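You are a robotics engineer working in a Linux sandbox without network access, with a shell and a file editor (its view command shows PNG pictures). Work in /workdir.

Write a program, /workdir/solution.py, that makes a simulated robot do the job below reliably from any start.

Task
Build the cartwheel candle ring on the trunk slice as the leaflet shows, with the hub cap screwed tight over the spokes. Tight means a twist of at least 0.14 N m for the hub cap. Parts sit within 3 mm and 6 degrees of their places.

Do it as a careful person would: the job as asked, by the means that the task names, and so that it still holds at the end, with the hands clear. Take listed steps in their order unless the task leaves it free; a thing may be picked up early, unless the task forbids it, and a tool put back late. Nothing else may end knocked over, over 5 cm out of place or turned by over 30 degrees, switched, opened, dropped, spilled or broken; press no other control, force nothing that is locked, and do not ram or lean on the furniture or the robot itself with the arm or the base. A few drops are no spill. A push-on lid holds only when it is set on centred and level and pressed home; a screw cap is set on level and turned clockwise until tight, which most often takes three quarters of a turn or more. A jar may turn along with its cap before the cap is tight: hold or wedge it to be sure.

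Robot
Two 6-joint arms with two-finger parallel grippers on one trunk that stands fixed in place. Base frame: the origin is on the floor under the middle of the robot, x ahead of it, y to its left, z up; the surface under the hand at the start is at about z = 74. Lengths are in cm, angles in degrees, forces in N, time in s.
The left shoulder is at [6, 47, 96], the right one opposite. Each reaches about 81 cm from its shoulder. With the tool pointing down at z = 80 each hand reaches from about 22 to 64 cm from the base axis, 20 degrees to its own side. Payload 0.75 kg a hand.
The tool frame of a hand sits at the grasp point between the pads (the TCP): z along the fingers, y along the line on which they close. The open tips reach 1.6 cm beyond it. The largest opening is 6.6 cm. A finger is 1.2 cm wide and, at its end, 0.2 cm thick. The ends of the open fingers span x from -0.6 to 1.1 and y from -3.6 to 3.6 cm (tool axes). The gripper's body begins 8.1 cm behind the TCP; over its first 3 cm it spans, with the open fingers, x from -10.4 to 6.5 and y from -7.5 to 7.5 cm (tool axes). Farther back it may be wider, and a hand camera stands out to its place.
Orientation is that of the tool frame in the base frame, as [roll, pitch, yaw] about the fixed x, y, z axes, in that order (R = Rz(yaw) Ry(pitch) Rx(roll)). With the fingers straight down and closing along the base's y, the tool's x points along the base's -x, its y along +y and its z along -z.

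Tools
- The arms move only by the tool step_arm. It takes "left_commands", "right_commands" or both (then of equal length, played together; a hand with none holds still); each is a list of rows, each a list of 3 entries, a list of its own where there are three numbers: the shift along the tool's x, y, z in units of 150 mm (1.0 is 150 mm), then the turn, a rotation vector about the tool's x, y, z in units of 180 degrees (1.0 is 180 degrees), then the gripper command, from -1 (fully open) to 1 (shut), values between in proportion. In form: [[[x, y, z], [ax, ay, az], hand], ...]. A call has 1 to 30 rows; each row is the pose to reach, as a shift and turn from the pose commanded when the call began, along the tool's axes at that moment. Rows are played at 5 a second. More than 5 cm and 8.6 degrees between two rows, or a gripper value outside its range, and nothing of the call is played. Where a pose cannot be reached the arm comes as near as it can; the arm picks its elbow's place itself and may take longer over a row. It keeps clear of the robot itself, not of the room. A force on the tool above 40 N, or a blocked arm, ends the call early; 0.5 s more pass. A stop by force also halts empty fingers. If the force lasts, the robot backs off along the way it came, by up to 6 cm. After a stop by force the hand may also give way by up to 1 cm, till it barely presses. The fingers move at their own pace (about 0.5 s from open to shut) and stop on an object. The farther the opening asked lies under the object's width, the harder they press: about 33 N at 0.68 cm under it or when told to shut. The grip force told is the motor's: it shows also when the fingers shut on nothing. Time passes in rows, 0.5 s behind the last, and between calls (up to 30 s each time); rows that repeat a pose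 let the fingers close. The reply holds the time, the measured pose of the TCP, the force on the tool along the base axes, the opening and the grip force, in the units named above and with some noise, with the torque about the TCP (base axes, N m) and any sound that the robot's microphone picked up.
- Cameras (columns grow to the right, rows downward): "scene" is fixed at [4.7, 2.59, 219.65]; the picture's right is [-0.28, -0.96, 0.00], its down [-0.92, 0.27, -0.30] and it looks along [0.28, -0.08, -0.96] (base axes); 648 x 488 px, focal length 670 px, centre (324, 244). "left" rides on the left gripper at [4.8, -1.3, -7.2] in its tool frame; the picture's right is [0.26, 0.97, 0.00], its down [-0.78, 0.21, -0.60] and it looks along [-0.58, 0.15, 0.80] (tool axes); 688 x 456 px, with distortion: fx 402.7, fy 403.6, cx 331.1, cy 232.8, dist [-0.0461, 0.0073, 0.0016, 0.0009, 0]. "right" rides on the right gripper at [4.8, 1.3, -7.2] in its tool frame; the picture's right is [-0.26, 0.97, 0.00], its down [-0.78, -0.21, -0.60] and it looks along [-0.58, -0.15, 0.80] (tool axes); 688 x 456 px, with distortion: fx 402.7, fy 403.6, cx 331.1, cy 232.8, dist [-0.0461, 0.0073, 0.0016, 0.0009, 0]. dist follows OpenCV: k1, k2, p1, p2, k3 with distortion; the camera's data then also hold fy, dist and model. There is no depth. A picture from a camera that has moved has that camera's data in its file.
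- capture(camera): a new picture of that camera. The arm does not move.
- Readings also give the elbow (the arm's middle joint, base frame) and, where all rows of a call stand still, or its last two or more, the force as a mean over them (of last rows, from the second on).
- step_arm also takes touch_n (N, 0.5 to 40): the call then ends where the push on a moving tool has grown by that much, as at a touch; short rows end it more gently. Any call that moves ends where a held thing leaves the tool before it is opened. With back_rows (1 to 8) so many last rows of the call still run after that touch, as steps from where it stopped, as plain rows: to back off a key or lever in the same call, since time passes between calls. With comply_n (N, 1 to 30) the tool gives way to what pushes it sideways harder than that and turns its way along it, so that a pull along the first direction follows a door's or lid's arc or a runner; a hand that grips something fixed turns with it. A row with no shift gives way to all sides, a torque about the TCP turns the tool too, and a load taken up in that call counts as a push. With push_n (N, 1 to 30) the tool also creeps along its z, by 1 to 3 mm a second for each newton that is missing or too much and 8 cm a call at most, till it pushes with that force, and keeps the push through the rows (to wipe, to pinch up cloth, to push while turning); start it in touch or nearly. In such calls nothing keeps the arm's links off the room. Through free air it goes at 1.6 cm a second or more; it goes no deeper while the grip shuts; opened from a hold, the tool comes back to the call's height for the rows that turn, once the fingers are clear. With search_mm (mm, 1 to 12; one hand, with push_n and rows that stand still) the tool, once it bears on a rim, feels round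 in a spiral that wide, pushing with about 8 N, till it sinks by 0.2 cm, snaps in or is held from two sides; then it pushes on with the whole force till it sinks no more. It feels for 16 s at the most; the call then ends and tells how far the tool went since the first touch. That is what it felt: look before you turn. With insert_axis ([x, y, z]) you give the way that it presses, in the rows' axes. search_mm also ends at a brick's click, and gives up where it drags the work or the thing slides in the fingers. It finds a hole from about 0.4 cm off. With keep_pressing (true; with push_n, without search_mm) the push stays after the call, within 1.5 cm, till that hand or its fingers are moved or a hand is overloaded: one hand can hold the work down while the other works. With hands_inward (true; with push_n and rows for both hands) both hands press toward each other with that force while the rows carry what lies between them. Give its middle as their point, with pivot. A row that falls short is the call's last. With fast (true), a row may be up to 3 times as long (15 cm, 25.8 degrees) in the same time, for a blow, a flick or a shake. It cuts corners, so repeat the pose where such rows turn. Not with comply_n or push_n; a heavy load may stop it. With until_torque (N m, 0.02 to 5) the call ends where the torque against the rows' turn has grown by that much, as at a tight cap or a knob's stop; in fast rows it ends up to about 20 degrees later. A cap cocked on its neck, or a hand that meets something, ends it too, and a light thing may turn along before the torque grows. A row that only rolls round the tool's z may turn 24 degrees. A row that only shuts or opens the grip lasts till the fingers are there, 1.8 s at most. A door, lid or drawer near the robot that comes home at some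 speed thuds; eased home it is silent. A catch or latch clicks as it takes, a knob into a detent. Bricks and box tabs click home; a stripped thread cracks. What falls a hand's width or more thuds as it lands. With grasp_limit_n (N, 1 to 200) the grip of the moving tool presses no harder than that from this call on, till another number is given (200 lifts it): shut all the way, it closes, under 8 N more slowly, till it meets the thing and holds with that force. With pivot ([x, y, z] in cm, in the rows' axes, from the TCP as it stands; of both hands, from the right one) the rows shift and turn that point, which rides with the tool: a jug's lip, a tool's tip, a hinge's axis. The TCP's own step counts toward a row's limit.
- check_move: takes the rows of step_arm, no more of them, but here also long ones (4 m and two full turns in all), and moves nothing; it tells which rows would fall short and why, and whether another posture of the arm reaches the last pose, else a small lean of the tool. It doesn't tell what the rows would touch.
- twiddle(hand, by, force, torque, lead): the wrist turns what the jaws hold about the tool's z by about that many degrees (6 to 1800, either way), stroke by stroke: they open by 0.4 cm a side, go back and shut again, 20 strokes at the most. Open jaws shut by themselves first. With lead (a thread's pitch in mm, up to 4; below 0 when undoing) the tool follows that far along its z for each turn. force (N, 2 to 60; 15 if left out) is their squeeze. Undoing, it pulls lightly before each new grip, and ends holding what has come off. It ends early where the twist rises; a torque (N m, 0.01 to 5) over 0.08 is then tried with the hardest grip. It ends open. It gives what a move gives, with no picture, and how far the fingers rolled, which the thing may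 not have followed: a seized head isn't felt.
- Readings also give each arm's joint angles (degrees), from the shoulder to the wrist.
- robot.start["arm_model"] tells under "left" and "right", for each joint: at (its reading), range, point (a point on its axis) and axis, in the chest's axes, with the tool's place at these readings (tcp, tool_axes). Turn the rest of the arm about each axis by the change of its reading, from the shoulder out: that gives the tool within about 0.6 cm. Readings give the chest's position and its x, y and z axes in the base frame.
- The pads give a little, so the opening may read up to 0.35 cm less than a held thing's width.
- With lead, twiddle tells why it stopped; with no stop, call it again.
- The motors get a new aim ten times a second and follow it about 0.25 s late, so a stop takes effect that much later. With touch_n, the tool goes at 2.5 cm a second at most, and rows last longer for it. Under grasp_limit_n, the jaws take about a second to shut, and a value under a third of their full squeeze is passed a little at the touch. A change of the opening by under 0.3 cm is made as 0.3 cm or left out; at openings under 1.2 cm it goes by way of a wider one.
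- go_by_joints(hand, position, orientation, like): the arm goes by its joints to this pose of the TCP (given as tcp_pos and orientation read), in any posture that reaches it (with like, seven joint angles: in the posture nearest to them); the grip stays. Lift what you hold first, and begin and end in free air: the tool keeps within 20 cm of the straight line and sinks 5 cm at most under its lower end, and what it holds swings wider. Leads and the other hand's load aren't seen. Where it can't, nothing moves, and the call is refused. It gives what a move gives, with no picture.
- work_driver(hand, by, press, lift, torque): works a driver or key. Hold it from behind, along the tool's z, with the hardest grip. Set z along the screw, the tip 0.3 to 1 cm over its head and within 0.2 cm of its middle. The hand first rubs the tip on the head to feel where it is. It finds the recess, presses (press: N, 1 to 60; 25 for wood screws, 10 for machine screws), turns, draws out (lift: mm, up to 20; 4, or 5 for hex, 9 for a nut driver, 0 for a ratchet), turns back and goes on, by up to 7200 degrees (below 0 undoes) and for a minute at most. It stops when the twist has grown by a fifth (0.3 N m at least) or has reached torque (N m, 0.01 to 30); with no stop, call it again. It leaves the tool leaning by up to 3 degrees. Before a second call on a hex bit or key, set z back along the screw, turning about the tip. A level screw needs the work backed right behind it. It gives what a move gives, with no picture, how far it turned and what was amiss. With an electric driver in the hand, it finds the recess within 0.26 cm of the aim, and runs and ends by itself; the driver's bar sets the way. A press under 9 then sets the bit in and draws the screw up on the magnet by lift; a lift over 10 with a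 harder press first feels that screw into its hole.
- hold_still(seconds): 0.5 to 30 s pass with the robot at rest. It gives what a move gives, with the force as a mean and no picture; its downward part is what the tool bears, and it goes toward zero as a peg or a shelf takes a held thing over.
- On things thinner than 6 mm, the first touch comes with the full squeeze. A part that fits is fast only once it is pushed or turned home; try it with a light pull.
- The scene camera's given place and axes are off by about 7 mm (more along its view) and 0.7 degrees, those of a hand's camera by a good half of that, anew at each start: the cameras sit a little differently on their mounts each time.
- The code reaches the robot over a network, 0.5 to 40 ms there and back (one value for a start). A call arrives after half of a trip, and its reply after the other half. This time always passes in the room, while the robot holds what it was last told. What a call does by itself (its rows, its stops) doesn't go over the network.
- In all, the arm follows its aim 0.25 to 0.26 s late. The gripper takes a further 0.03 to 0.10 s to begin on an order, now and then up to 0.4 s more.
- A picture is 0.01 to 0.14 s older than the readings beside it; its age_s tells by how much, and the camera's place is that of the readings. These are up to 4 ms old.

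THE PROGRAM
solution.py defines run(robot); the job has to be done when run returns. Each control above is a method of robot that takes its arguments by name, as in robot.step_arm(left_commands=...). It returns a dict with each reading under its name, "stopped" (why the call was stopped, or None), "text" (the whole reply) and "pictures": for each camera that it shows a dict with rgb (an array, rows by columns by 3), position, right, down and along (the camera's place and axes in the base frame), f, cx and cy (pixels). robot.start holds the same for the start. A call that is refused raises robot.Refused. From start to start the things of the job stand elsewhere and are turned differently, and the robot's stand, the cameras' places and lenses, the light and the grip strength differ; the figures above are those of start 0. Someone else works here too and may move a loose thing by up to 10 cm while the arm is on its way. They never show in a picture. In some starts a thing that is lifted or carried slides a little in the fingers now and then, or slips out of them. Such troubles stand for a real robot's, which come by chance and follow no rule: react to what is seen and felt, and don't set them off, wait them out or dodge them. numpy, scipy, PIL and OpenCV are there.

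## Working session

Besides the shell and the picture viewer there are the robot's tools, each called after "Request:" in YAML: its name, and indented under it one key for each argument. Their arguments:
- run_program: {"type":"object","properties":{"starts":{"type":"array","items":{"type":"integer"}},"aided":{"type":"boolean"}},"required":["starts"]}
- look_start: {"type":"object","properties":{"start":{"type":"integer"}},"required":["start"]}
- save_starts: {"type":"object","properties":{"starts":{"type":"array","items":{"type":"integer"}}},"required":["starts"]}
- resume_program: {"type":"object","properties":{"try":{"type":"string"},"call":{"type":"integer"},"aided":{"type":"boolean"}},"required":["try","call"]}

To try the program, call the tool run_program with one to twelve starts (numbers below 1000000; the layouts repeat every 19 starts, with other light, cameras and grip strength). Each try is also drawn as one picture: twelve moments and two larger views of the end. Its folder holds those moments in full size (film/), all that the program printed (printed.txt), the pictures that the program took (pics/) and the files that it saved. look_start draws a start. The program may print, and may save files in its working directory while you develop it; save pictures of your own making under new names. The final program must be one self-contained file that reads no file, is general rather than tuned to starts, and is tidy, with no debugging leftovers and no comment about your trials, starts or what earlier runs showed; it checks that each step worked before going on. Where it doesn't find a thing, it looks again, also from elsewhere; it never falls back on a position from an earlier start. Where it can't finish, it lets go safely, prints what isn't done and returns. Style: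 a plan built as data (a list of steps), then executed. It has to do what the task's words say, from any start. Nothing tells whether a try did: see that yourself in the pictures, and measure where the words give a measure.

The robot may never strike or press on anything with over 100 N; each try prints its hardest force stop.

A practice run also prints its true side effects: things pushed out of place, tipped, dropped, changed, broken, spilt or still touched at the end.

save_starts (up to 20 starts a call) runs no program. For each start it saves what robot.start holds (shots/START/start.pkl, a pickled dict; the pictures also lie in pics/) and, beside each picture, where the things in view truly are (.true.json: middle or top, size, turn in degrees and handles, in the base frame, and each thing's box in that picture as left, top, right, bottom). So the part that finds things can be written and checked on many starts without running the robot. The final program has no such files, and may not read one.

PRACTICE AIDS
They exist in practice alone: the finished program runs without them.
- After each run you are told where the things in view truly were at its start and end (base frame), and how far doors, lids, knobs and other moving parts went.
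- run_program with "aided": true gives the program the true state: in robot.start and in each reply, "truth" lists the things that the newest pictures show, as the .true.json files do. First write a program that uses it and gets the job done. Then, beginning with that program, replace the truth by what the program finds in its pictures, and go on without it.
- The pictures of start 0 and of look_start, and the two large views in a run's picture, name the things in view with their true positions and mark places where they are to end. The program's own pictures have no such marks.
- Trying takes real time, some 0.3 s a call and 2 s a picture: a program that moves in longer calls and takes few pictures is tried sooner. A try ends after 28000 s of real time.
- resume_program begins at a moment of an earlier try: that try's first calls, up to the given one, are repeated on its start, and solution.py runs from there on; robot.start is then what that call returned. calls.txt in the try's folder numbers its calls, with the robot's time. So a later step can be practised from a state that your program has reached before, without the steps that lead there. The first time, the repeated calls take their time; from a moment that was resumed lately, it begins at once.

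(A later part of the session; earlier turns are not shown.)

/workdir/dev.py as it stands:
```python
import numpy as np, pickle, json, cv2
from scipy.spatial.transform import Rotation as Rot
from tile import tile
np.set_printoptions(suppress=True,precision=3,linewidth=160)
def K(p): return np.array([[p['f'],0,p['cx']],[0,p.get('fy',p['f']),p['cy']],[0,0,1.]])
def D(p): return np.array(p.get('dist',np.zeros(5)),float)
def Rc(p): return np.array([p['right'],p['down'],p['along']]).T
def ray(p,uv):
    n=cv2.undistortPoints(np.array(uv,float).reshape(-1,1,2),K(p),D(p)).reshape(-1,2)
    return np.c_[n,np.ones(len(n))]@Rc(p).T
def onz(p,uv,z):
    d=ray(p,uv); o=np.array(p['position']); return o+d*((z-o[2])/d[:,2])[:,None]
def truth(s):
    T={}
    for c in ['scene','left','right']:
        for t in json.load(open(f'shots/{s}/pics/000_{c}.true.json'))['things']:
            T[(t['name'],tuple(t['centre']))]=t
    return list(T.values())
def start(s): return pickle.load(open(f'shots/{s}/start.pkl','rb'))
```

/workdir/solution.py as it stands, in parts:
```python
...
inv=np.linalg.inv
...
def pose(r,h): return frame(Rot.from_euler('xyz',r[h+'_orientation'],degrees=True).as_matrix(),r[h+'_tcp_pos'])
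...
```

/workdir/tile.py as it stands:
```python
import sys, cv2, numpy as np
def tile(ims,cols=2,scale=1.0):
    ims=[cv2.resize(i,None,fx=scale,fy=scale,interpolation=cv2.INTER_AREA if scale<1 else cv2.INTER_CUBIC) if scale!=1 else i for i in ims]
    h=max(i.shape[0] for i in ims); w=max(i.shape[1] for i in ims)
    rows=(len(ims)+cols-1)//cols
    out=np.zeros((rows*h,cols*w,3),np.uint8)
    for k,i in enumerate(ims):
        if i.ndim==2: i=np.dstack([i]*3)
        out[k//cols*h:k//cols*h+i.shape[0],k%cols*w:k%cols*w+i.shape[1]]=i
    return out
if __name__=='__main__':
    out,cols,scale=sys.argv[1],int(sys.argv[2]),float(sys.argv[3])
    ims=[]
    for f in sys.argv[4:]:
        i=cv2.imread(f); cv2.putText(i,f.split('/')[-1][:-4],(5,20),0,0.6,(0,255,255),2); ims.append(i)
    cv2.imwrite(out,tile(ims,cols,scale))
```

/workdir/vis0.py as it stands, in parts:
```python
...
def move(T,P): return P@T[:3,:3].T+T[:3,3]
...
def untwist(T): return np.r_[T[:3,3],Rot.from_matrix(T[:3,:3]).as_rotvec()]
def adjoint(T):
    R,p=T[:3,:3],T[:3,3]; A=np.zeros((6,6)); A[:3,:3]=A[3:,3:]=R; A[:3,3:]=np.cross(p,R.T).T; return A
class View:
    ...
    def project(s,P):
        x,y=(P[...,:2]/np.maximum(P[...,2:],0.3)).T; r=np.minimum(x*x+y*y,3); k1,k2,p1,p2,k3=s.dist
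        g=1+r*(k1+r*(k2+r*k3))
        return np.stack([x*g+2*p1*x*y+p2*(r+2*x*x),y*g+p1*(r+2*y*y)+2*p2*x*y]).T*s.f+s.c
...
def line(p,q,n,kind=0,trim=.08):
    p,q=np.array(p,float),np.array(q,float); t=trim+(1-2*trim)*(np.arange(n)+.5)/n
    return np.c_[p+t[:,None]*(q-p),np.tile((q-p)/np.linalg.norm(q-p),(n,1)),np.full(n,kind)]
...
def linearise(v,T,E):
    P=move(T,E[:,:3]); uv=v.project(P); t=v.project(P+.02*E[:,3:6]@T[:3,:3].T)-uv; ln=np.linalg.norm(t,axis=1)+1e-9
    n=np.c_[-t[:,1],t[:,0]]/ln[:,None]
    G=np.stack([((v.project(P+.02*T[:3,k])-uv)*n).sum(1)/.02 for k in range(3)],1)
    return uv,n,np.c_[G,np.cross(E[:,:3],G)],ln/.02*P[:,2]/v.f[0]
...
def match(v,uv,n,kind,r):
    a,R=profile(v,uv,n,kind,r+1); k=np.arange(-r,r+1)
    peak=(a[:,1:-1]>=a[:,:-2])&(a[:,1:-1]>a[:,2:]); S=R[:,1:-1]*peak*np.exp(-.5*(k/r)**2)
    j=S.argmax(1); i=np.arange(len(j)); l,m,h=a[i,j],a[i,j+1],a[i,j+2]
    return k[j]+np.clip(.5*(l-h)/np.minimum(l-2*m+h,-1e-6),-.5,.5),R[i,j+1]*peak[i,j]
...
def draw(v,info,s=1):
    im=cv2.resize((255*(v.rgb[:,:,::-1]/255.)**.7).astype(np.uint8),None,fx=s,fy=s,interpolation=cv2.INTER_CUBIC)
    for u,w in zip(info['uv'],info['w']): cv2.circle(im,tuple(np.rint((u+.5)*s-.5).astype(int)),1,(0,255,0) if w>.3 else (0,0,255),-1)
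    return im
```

View /workdir/tmp/a.png

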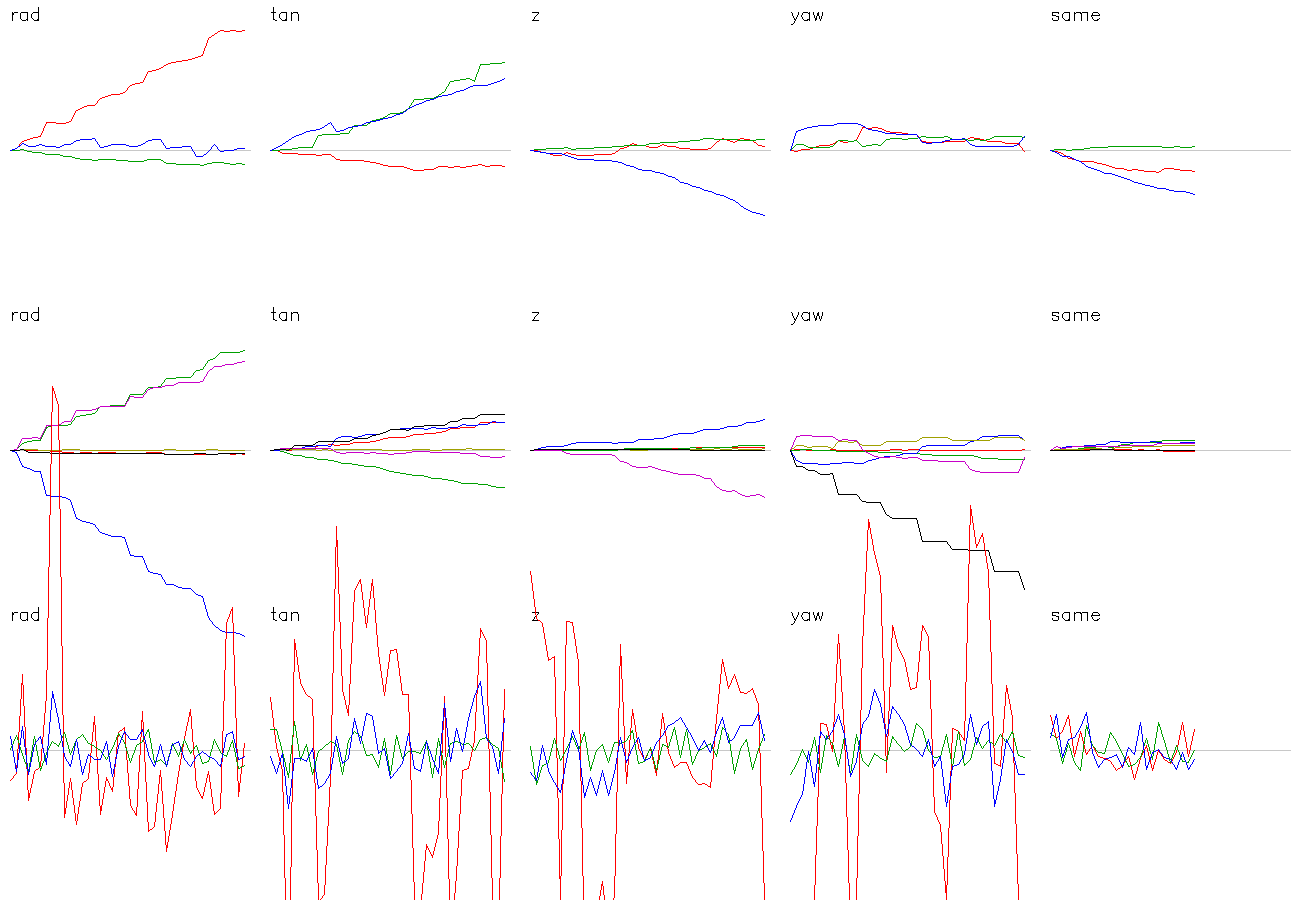

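```bash
cd /workdir; df -h . | tail -1
cat > geo_finger.py <<'EOF'
from dev import *; from vis0 import *
names='xa xb zt t sf so sy sn'.split()
g0=np.array([.9,-.05,1.6,.15,.33,.14,.33,.14]); sg=np.array([.3,.3,.003,.1,.2,.2,.2,.2])
def fedges(g,w,eye):
    xa,xb,zt,t,sf,so,sy,sn=g; E=[]
    for s in(1,-1):
        y=s*w/2
        E+=[line([xa,y+s*t,zt],[xa+3.5*so,y+s*(t+3.5*sy),zt-3.5],20),line([xb,y,zt],[xb-7*sf,y,zt-7],30),line([xa,y,zt],[xb,y,zt],8,trim=.15),line([xa,y,zt],[xa,y+s*t,zt],2,trim=.3)]
    return np.vstack(E)
def run(V,g):
  for it in range(7):
    Hs=np.diag(1/sg**2); bs=Hs@(g0-g)
    for d in V:
        v=d['v']; A=adjoint(inv(d['T0'])); cov=A@np.diag([.3,.3,.4,.006,.006,.006])**2@A.T; m=np.zeros((v.h,v.w),bool)
        d['T'],I=fit(v,lambda eye:fedges(g,d['w'],eye),[],d['T0'],cov,m,2); d['I']=I
        E=fedges(g,d['w'],0)[I['ok']]; uv,n,J,_=linearise(v,d['T'],E)
        G=np.stack([((v.project(move(d['T'],fedges(g+1e-4*e,d['w'],0)[I['ok'],:3]))-uv)*n).sum(1)/1e-4 for e in np.eye(len(g))],1)
        dd,w=match(v,uv,n,E[:,6],12 if it<3 else 3); W=w/(1+(dd/(10 if it<3 else 2))**2)**2; Li=inv(cov)
        Q=inv(J.T@(J*W[:,None])+Li); GJ=G.T@(J*W[:,None])
        Hs+=G.T@(G*W[:,None])-GJ@Q@GJ.T; bs+=G.T@(W*dd)-GJ@Q@(J.T@(W*dd)-Li@untwist(inv(d['T0'])@d['T']))
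    g=g+np.linalg.solve(Hs,bs); print(' '.join('%s=%.3f'%x for x in zip(names,g)),np.percentile([d['I']['score'] for d in V],[0,10,50,90]))
  return g
V=[]
for s in(0,2,7):
    for e in pickle.load(open(f'runs/004_start{s}/log.pkl','rb')):
        if e[0]=='pic' and e[2]=='finger' and e[4][e[1]+'_gripper_width']>4:
            v=View(e[3]); V.append(dict(v=v,T0=inv(v.read)@pose(e[4],e[1]),w=e[4][e[1]+'_gripper_width'],s=s,h=e[1]))
n=len(V)
for s in range(19):
    r=start(s)
    for h in('left','right'):
        v=View(r['pictures'][h]); V.append(dict(v=v,T0=inv(v.read)@pose(r,h),w=r[h+'_gripper_width'],s=s,h=h))
g=run(V,g0.copy())
for d in V[:n]: print(d['s'],d['h'],d['w'],untwist(inv(d['T0'])@d['T'])*[1,1,1,57,57,57],round(d['I']['score'],2))
X=np.array([untwist(inv(d['T0'])@d['T'])*[1,1,1,57,57,57] for d in V[n:]]); print(X.mean(0),X.std(0))
for h in('left','right'): print(h,np.mean([inv(d['T0']) for d in V[n:] if d['h']==h],0),np.std([inv(d['T0']) for d in V[n:] if d['h']==h],0)[:3,3])
print([(round(d['v'].f[0]),*d['v'].c,*d['v'].dist[:2]) for d in V[n::6]])
cv2.imwrite('tmp/a.png',tile([draw(d['v'],d['I']) for d in [V[1],V[4]]+sorted(V[n:],key=lambda d:d['I']['score'])[:4]],3,.66))
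EOF
python3 geo_finger.py
python3 -c "
from dev import *
ims=[]
for s in (2,8,9,17):
    p=start(s)['pictures']['scene']; g=np.mgrid[110:0:-.25,90:-90:-.25]; P=np.stack([g[0],g[1],g[0]*0+74],-1)-p['position']; c=P@Rc(p)
    im=cv2.remap(p['rgb'][:,:,::-1].copy(),(c[...,0]/c[...,2]*p['f']+p['cx']).astype('f4'),(c[...,1]/c[...,2]*p['f']+p['cy']).astype('f4'),1)
    for x in range(0,111,10): cv2.putText(im,str(x),(0,int((110-x)*4)),0,.35,(0,255,255)); cv2.line(im,(20,int((110-x)*4)),(720,int((110-x)*4)),(90,90,90))
    for y in range(-80,81,20): cv2.putText(im,str(y),(int((90-y)*4),10),0,.35,(0,255,255)); cv2.line(im,(int((90-y)*4),0),(int((90-y)*4),440),(90,90,90))
    ims.append(im)
cv2.imwrite('tmp/b.png',tile(ims,2))"
```

```text
/dev/vda        252G  1.9G   80G   3% /
xa=0.776 xb=-0.103 zt=1.600 t=0.113 sf=0.253 so=0.230 sy=0.337 sn=0.140 [0.121 0.157 0.178 0.193]
xa=0.756 xb=-0.185 zt=1.600 t=0.119 sf=0.200 so=0.263 sy=0.250 sn=0.140 [0.355 0.405 0.477 0.517]
xa=0.743 xb=-0.241 zt=1.600 t=0.122 sf=0.175 so=0.270 sy=0.221 sn=0.140 [0.198 0.433 0.511 0.568]
xa=0.747 xb=-0.235 zt=1.600 t=0.120 sf=0.179 so=0.258 sy=0.257 sn=0.140 [0.181 0.331 0.487 0.651]
xa=0.747 xb=-0.228 zt=1.600 t=0.123 sf=0.184 so=0.250 sy=0.282 sn=0.140 [0.197 0.357 0.493 0.653]
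xa=0.747 xb=-0.224 zt=1.600 t=0.127 sf=0.188 so=0.245 sy=0.296 sn=0.140 [0.221 0.374 0.502 0.639]
xa=0.747 xb=-0.222 zt=1.600 t=0.130 sf=0.190 so=0.243 sy=0.305 sn=0.140 [0.225 0.397 0.525 0.626]
0 left 6.6 [-0.545 -0.211  0.491 -0.378 -0.337  0.209] 0.61
0 left 5.0 [-0.421 -0.277  0.195  0.523 -0.281  0.1  ] 0.48
0 left 6.57 [-0.547 -0.209  0.491 -0.392 -0.303  0.178] 0.61
0 right 6.6 [ 0.162 -0.1    0.324  0.479  0.278 -0.131] 0.45
0 right 5.0 [ 0.205 -0.11   0.214  0.454 -0.025 -0.389] 0.61
0 right 6.59 [ 0.167 -0.096  0.305  0.469  0.295 -0.151] 0.45
2 left 6.61 [ 0.04  -0.085 -0.185 -0.11   0.179 -0.287] 0.43
2 left 5.0 [ 0.088 -0.067 -0.283 -0.094 -0.102  0.008] 0.62
2 left 6.61 [ 0.029 -0.068 -0.213 -0.138  0.168 -0.32 ] 0.45
2 right 6.61 [-0.096  0.582 -0.132  0.283 -0.079 -0.153] 0.7
2 right 5.0 [-0.09   0.571 -0.157  0.134 -0.224 -0.358] 0.53
2 right 6.58 [-0.087  0.569 -0.176  0.189 -0.051 -0.148] 0.7
7 left 6.6 [-0.058 -0.511 -0.076 -0.13  -0.115 -0.027] 0.68
7 left 4.99 [-0.078 -0.513 -0.103 -0.013 -0.301  0.159] 0.51
7 left 6.6 [-0.067 -0.507 -0.03  -0.13  -0.069 -0.06 ] 0.67
7 right 6.6 [ 0.208 -0.133 -0.275  0.225  0.123  0.148] 0.41
7 right 4.99 [ 0.247 -0.155 -0.38   0.4   -0.029 -0.07 ] 0.6
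7 right 6.6 [ 0.216 -0.083 -0.303  0.227  0.122  0.118] 0.42
[ 0.002 -0.012  0.086  0.04   0.076  0.   ] [0.343 0.252 0.39  0.371 0.229 0.252]
left [[ 0.256 -0.776 -0.577  4.833]
 [ 0.967  0.205  0.152 -1.265]
 [ 0.    -0.597  0.803 -7.293]
 [ 0.     0.     0.     1.   ]] [0.029 0.039 0.018]
right [[-0.256 -0.776 -0.577  4.843]
 [ 0.967 -0.206 -0.153  1.3  ]
 [-0.    -0.597  0.803 -7.263]
 [ 0.     0.     0.     1.   ]] [0.062 0.067 0.018]
[(403, np.float64(331.1), np.float64(232.8), np.float64(-0.0461), np.float64(0.0073)), (403, np.float64(331.1), np.float64(232.8), np.float64(-0.0461), np.float64(0.0073)), (403, np.float64(331.1), np.float64(232.8), np.float64(-0.0461), np.float64(0.0073)), (403, np.float64(331.1), np.float64(232.8), np.float64(-0.0461), np.float64(0.0073)), (403, np.float64(331.1), np.float64(232.8), np.float64(-0.0461), np.float64(0.0073)), (403, np.float64(331.1), np.float64(232.8), np.float64(-0.0461), np.float64(0.0073)), (403, np.float64(331.1), np.float64(232.8), np.float64(-0.0461), np.float64(0.0073))]
```

View /workdir/tmp/a.png

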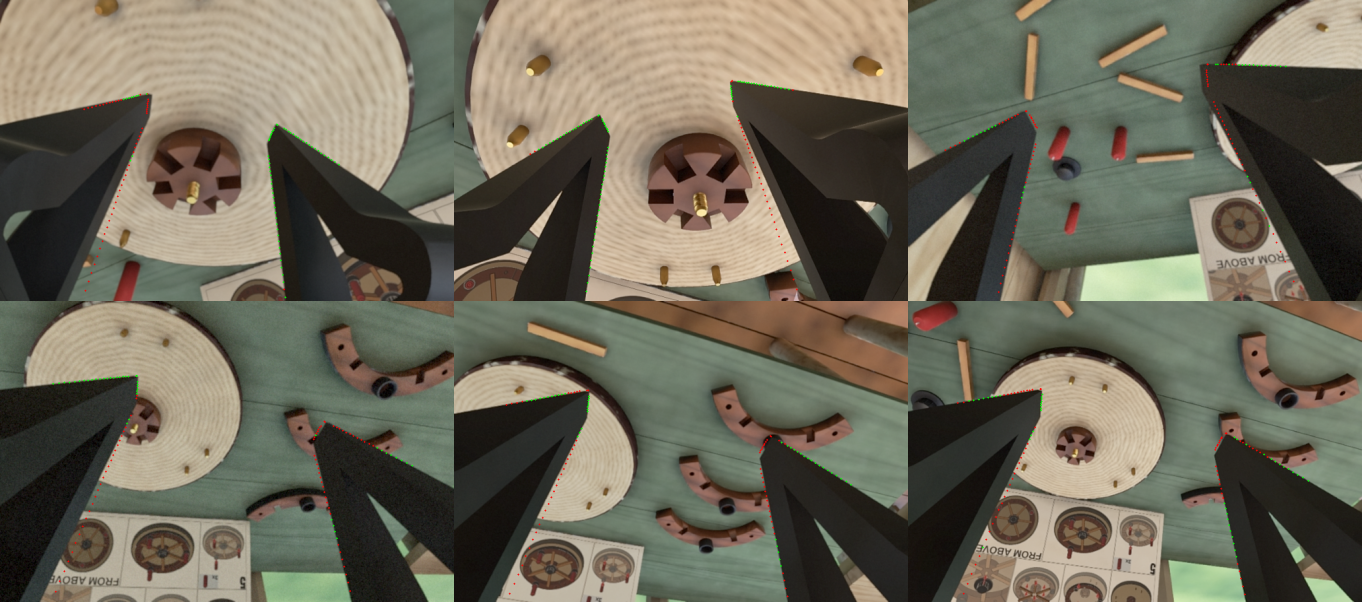

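View /workdir/tmp/b.png

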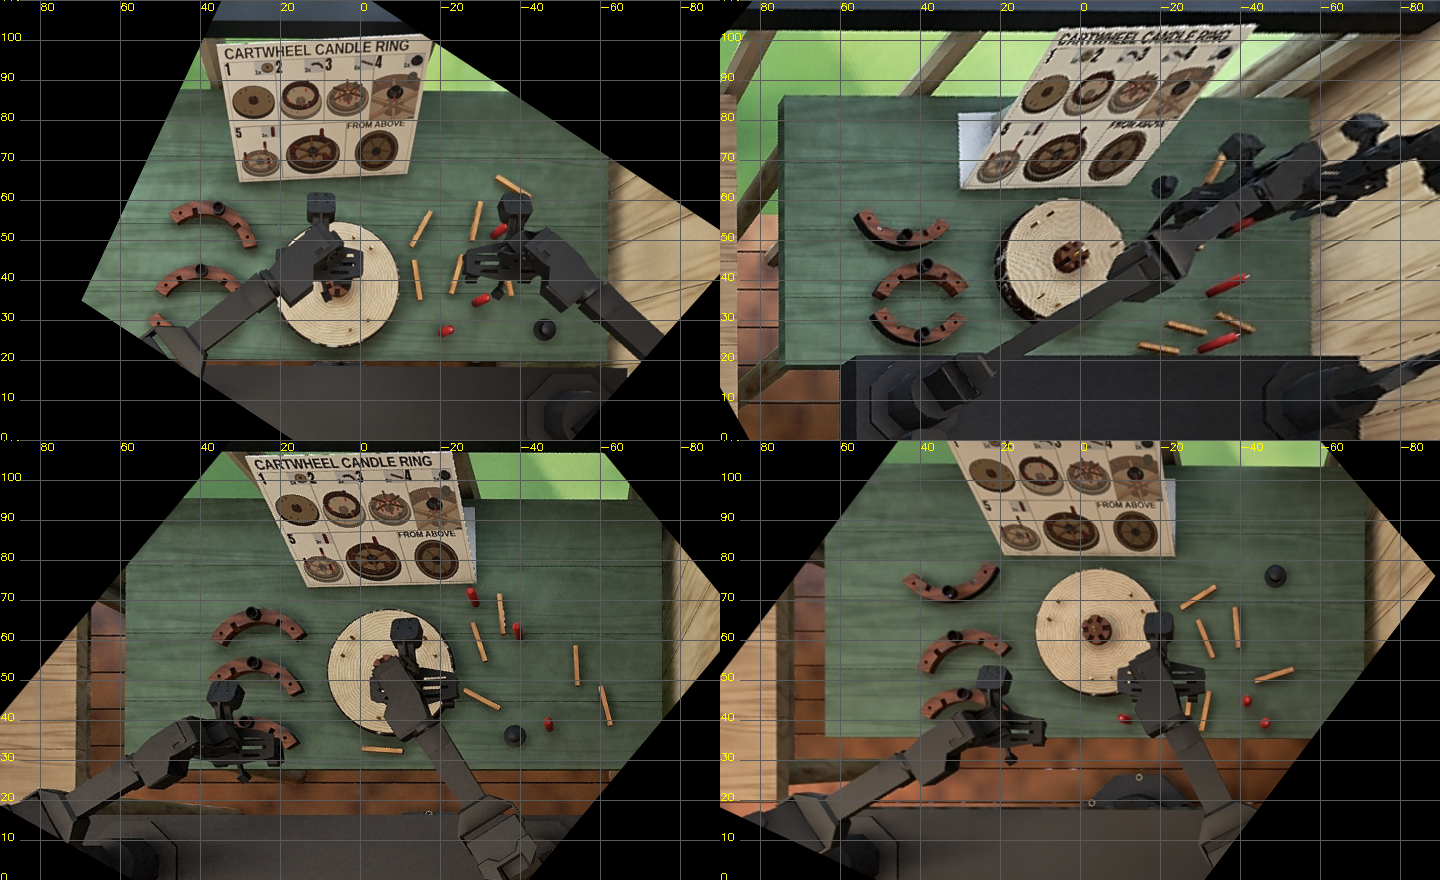

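```bash
cd /workdir && ls -la && cat kin.py
```

```text
total 84
drwxr-xr-x  7 agent agent 4096 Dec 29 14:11 .
drwxr-xr-x 22 root  root  4096 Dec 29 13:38 ..
-rw-r--r--  1 agent agent  914 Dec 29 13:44 dev.py
-rw-r--r--  1 agent agent 1992 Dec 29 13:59 err.py
-rw-r--r--  1 agent agent 1130 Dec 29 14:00 err2.py
-rw-r--r--  1 agent agent 2434 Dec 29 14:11 geo_finger.py
-rw-r--r--  1 agent agent 4917 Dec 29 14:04 geo_parts.py
-rw-r--r--  1 agent agent 3155 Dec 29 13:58 geo_slice.py
-rw-r--r--  1 agent agent 2289 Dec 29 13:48 kin.py
drwxr-xr-x  2 agent agent 4096 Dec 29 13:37 pics
drwxr-xr-x 10 agent agent 4096 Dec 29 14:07 runs
drwxr-xr-x 21 agent agent 4096 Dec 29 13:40 shots
-rw-r--r--  1 agent agent 4294 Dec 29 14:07 solution.py
drwxr-xr-x  3 agent agent 4096 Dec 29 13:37 start0
-rw-r--r--  1 agent agent  784 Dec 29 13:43 tile.py
drwxr-xr-x  2 agent agent 4096 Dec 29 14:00 tmp
-rw-r--r--  1 agent agent 6102 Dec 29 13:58 vis0.py
import numpy as np
from scipy.spatial.transform import Rotation as Rot
def rz(a):
    c,s=np.cos(np.radians(a)),np.sin(np.radians(a)); return np.array([[c,-s,0],[s,c,0],[0,0,1.]])
def ry(a):
    c,s=np.cos(np.radians(a)),np.sin(np.radians(a)); return np.array([[c,0,s],[0,1.,0],[-s,0,c]])
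def rx(a):
    c,s=np.cos(np.radians(a)),np.sin(np.radians(a)); return np.array([[1.,0,0],[0,c,-s],[0,s,c]])
def frame(R=np.eye(3),p=(0,0,0)):
    T=np.eye(4); T[:3,:3]=R; T[:3,3]=p; return T
inv=np.linalg.inv
SH={'left':np.array([6,47,96.]),'right':np.array([6,-47,96.])}
SG={'left':np.array([-1,1,1,-1,1,-1.]),'right':np.ones(6)}
def qread(r,h): return np.delete(np.array(r[h+'_joint angles']),2)*SG[h]
def chain(h,q):
    R1=rz(q[0]); e=SH[h]+R1@ry(q[1])@[6,0,30]; R3=R1@ry(q[1]+q[2]); w=e+30*R3[:,2]
    R4=R3@rz(q[3]); R=R4@ry(q[4])@rz(q[5])
    return frame(R,w+20*R[:,2]),[SH[h],SH[h],e,w,w,w],[R1[:,2],R1[:,1],R1[:,1],R3[:,2],R4[:,1],R[:,2]]
def fk(h,q): return chain(h,q)[0]
def jac(h,q):
    T,P,A=chain(h,q)
    return np.array([np.r_[np.cross(a,T[:3,3]-p),a] for p,a in zip(P,A)]).T
def ik(h,T):
    w=T[:3,3]-20*T[:3,2]-SH[h]; q1=np.degrees(np.arctan2(w[1],w[0])); r=np.hypot(w[0],w[1]); d=np.linalg.norm(w); L=np.hypot(6,30)
    if d>L+30: return None
    bend=np.degrees(np.arccos((d*d-L*L-900)/(60*L))); off=np.degrees(np.arctan2(6,30))
    q2=np.degrees(np.arctan2(r,w[2])-np.arccos((d*d+L*L-900)/(2*d*L)))-off; q3=bend+off
    M=(rz(q1)@ry(q2+q3)).T@T[:3,:3]
    return np.array([q1,q2,q3,np.degrees(np.arctan2(M[1,2],M[0,2])),np.degrees(np.arccos(M[2,2])),np.degrees(np.arctan2(M[2,1],-M[2,0]))])
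def pose(r,h): return frame(Rot.from_euler('xyz',r[h+'_orientation'],degrees=True).as_matrix(),r[h+'_tcp_pos'])
def tool(p,yaw=0,tilt=0): return frame(rz(yaw)@np.diag([-1.,1,-1])@ry(tilt),p)
def qfine(r,h):
    q0=qread(r,h); q=q0.copy(); T=pose(r,h)
    for _ in range(2):
        F,P,A=chain(h,q); J=jac(h,q)*np.pi/180
        Je=np.zeros((3,6))
        for j in range(2): Je[:,j]=np.cross(A[j],P[2]-P[j])*np.pi/180
        M=np.vstack([J[:3]/.015,J[3:]/.001,Je/.02,np.eye(6)/.04])
        b=np.r_[(T[:3,3]-F[:3,3])/.015,Rot.from_matrix(T[:3,:3]@F[:3,:3].T).as_rotvec()/.001,(np.array(r[h+'_elbow'])-P[2])/.02,(q0-q)/.04]
        q=q+np.linalg.lstsq(M,b,rcond=None)[0]
    return q
```

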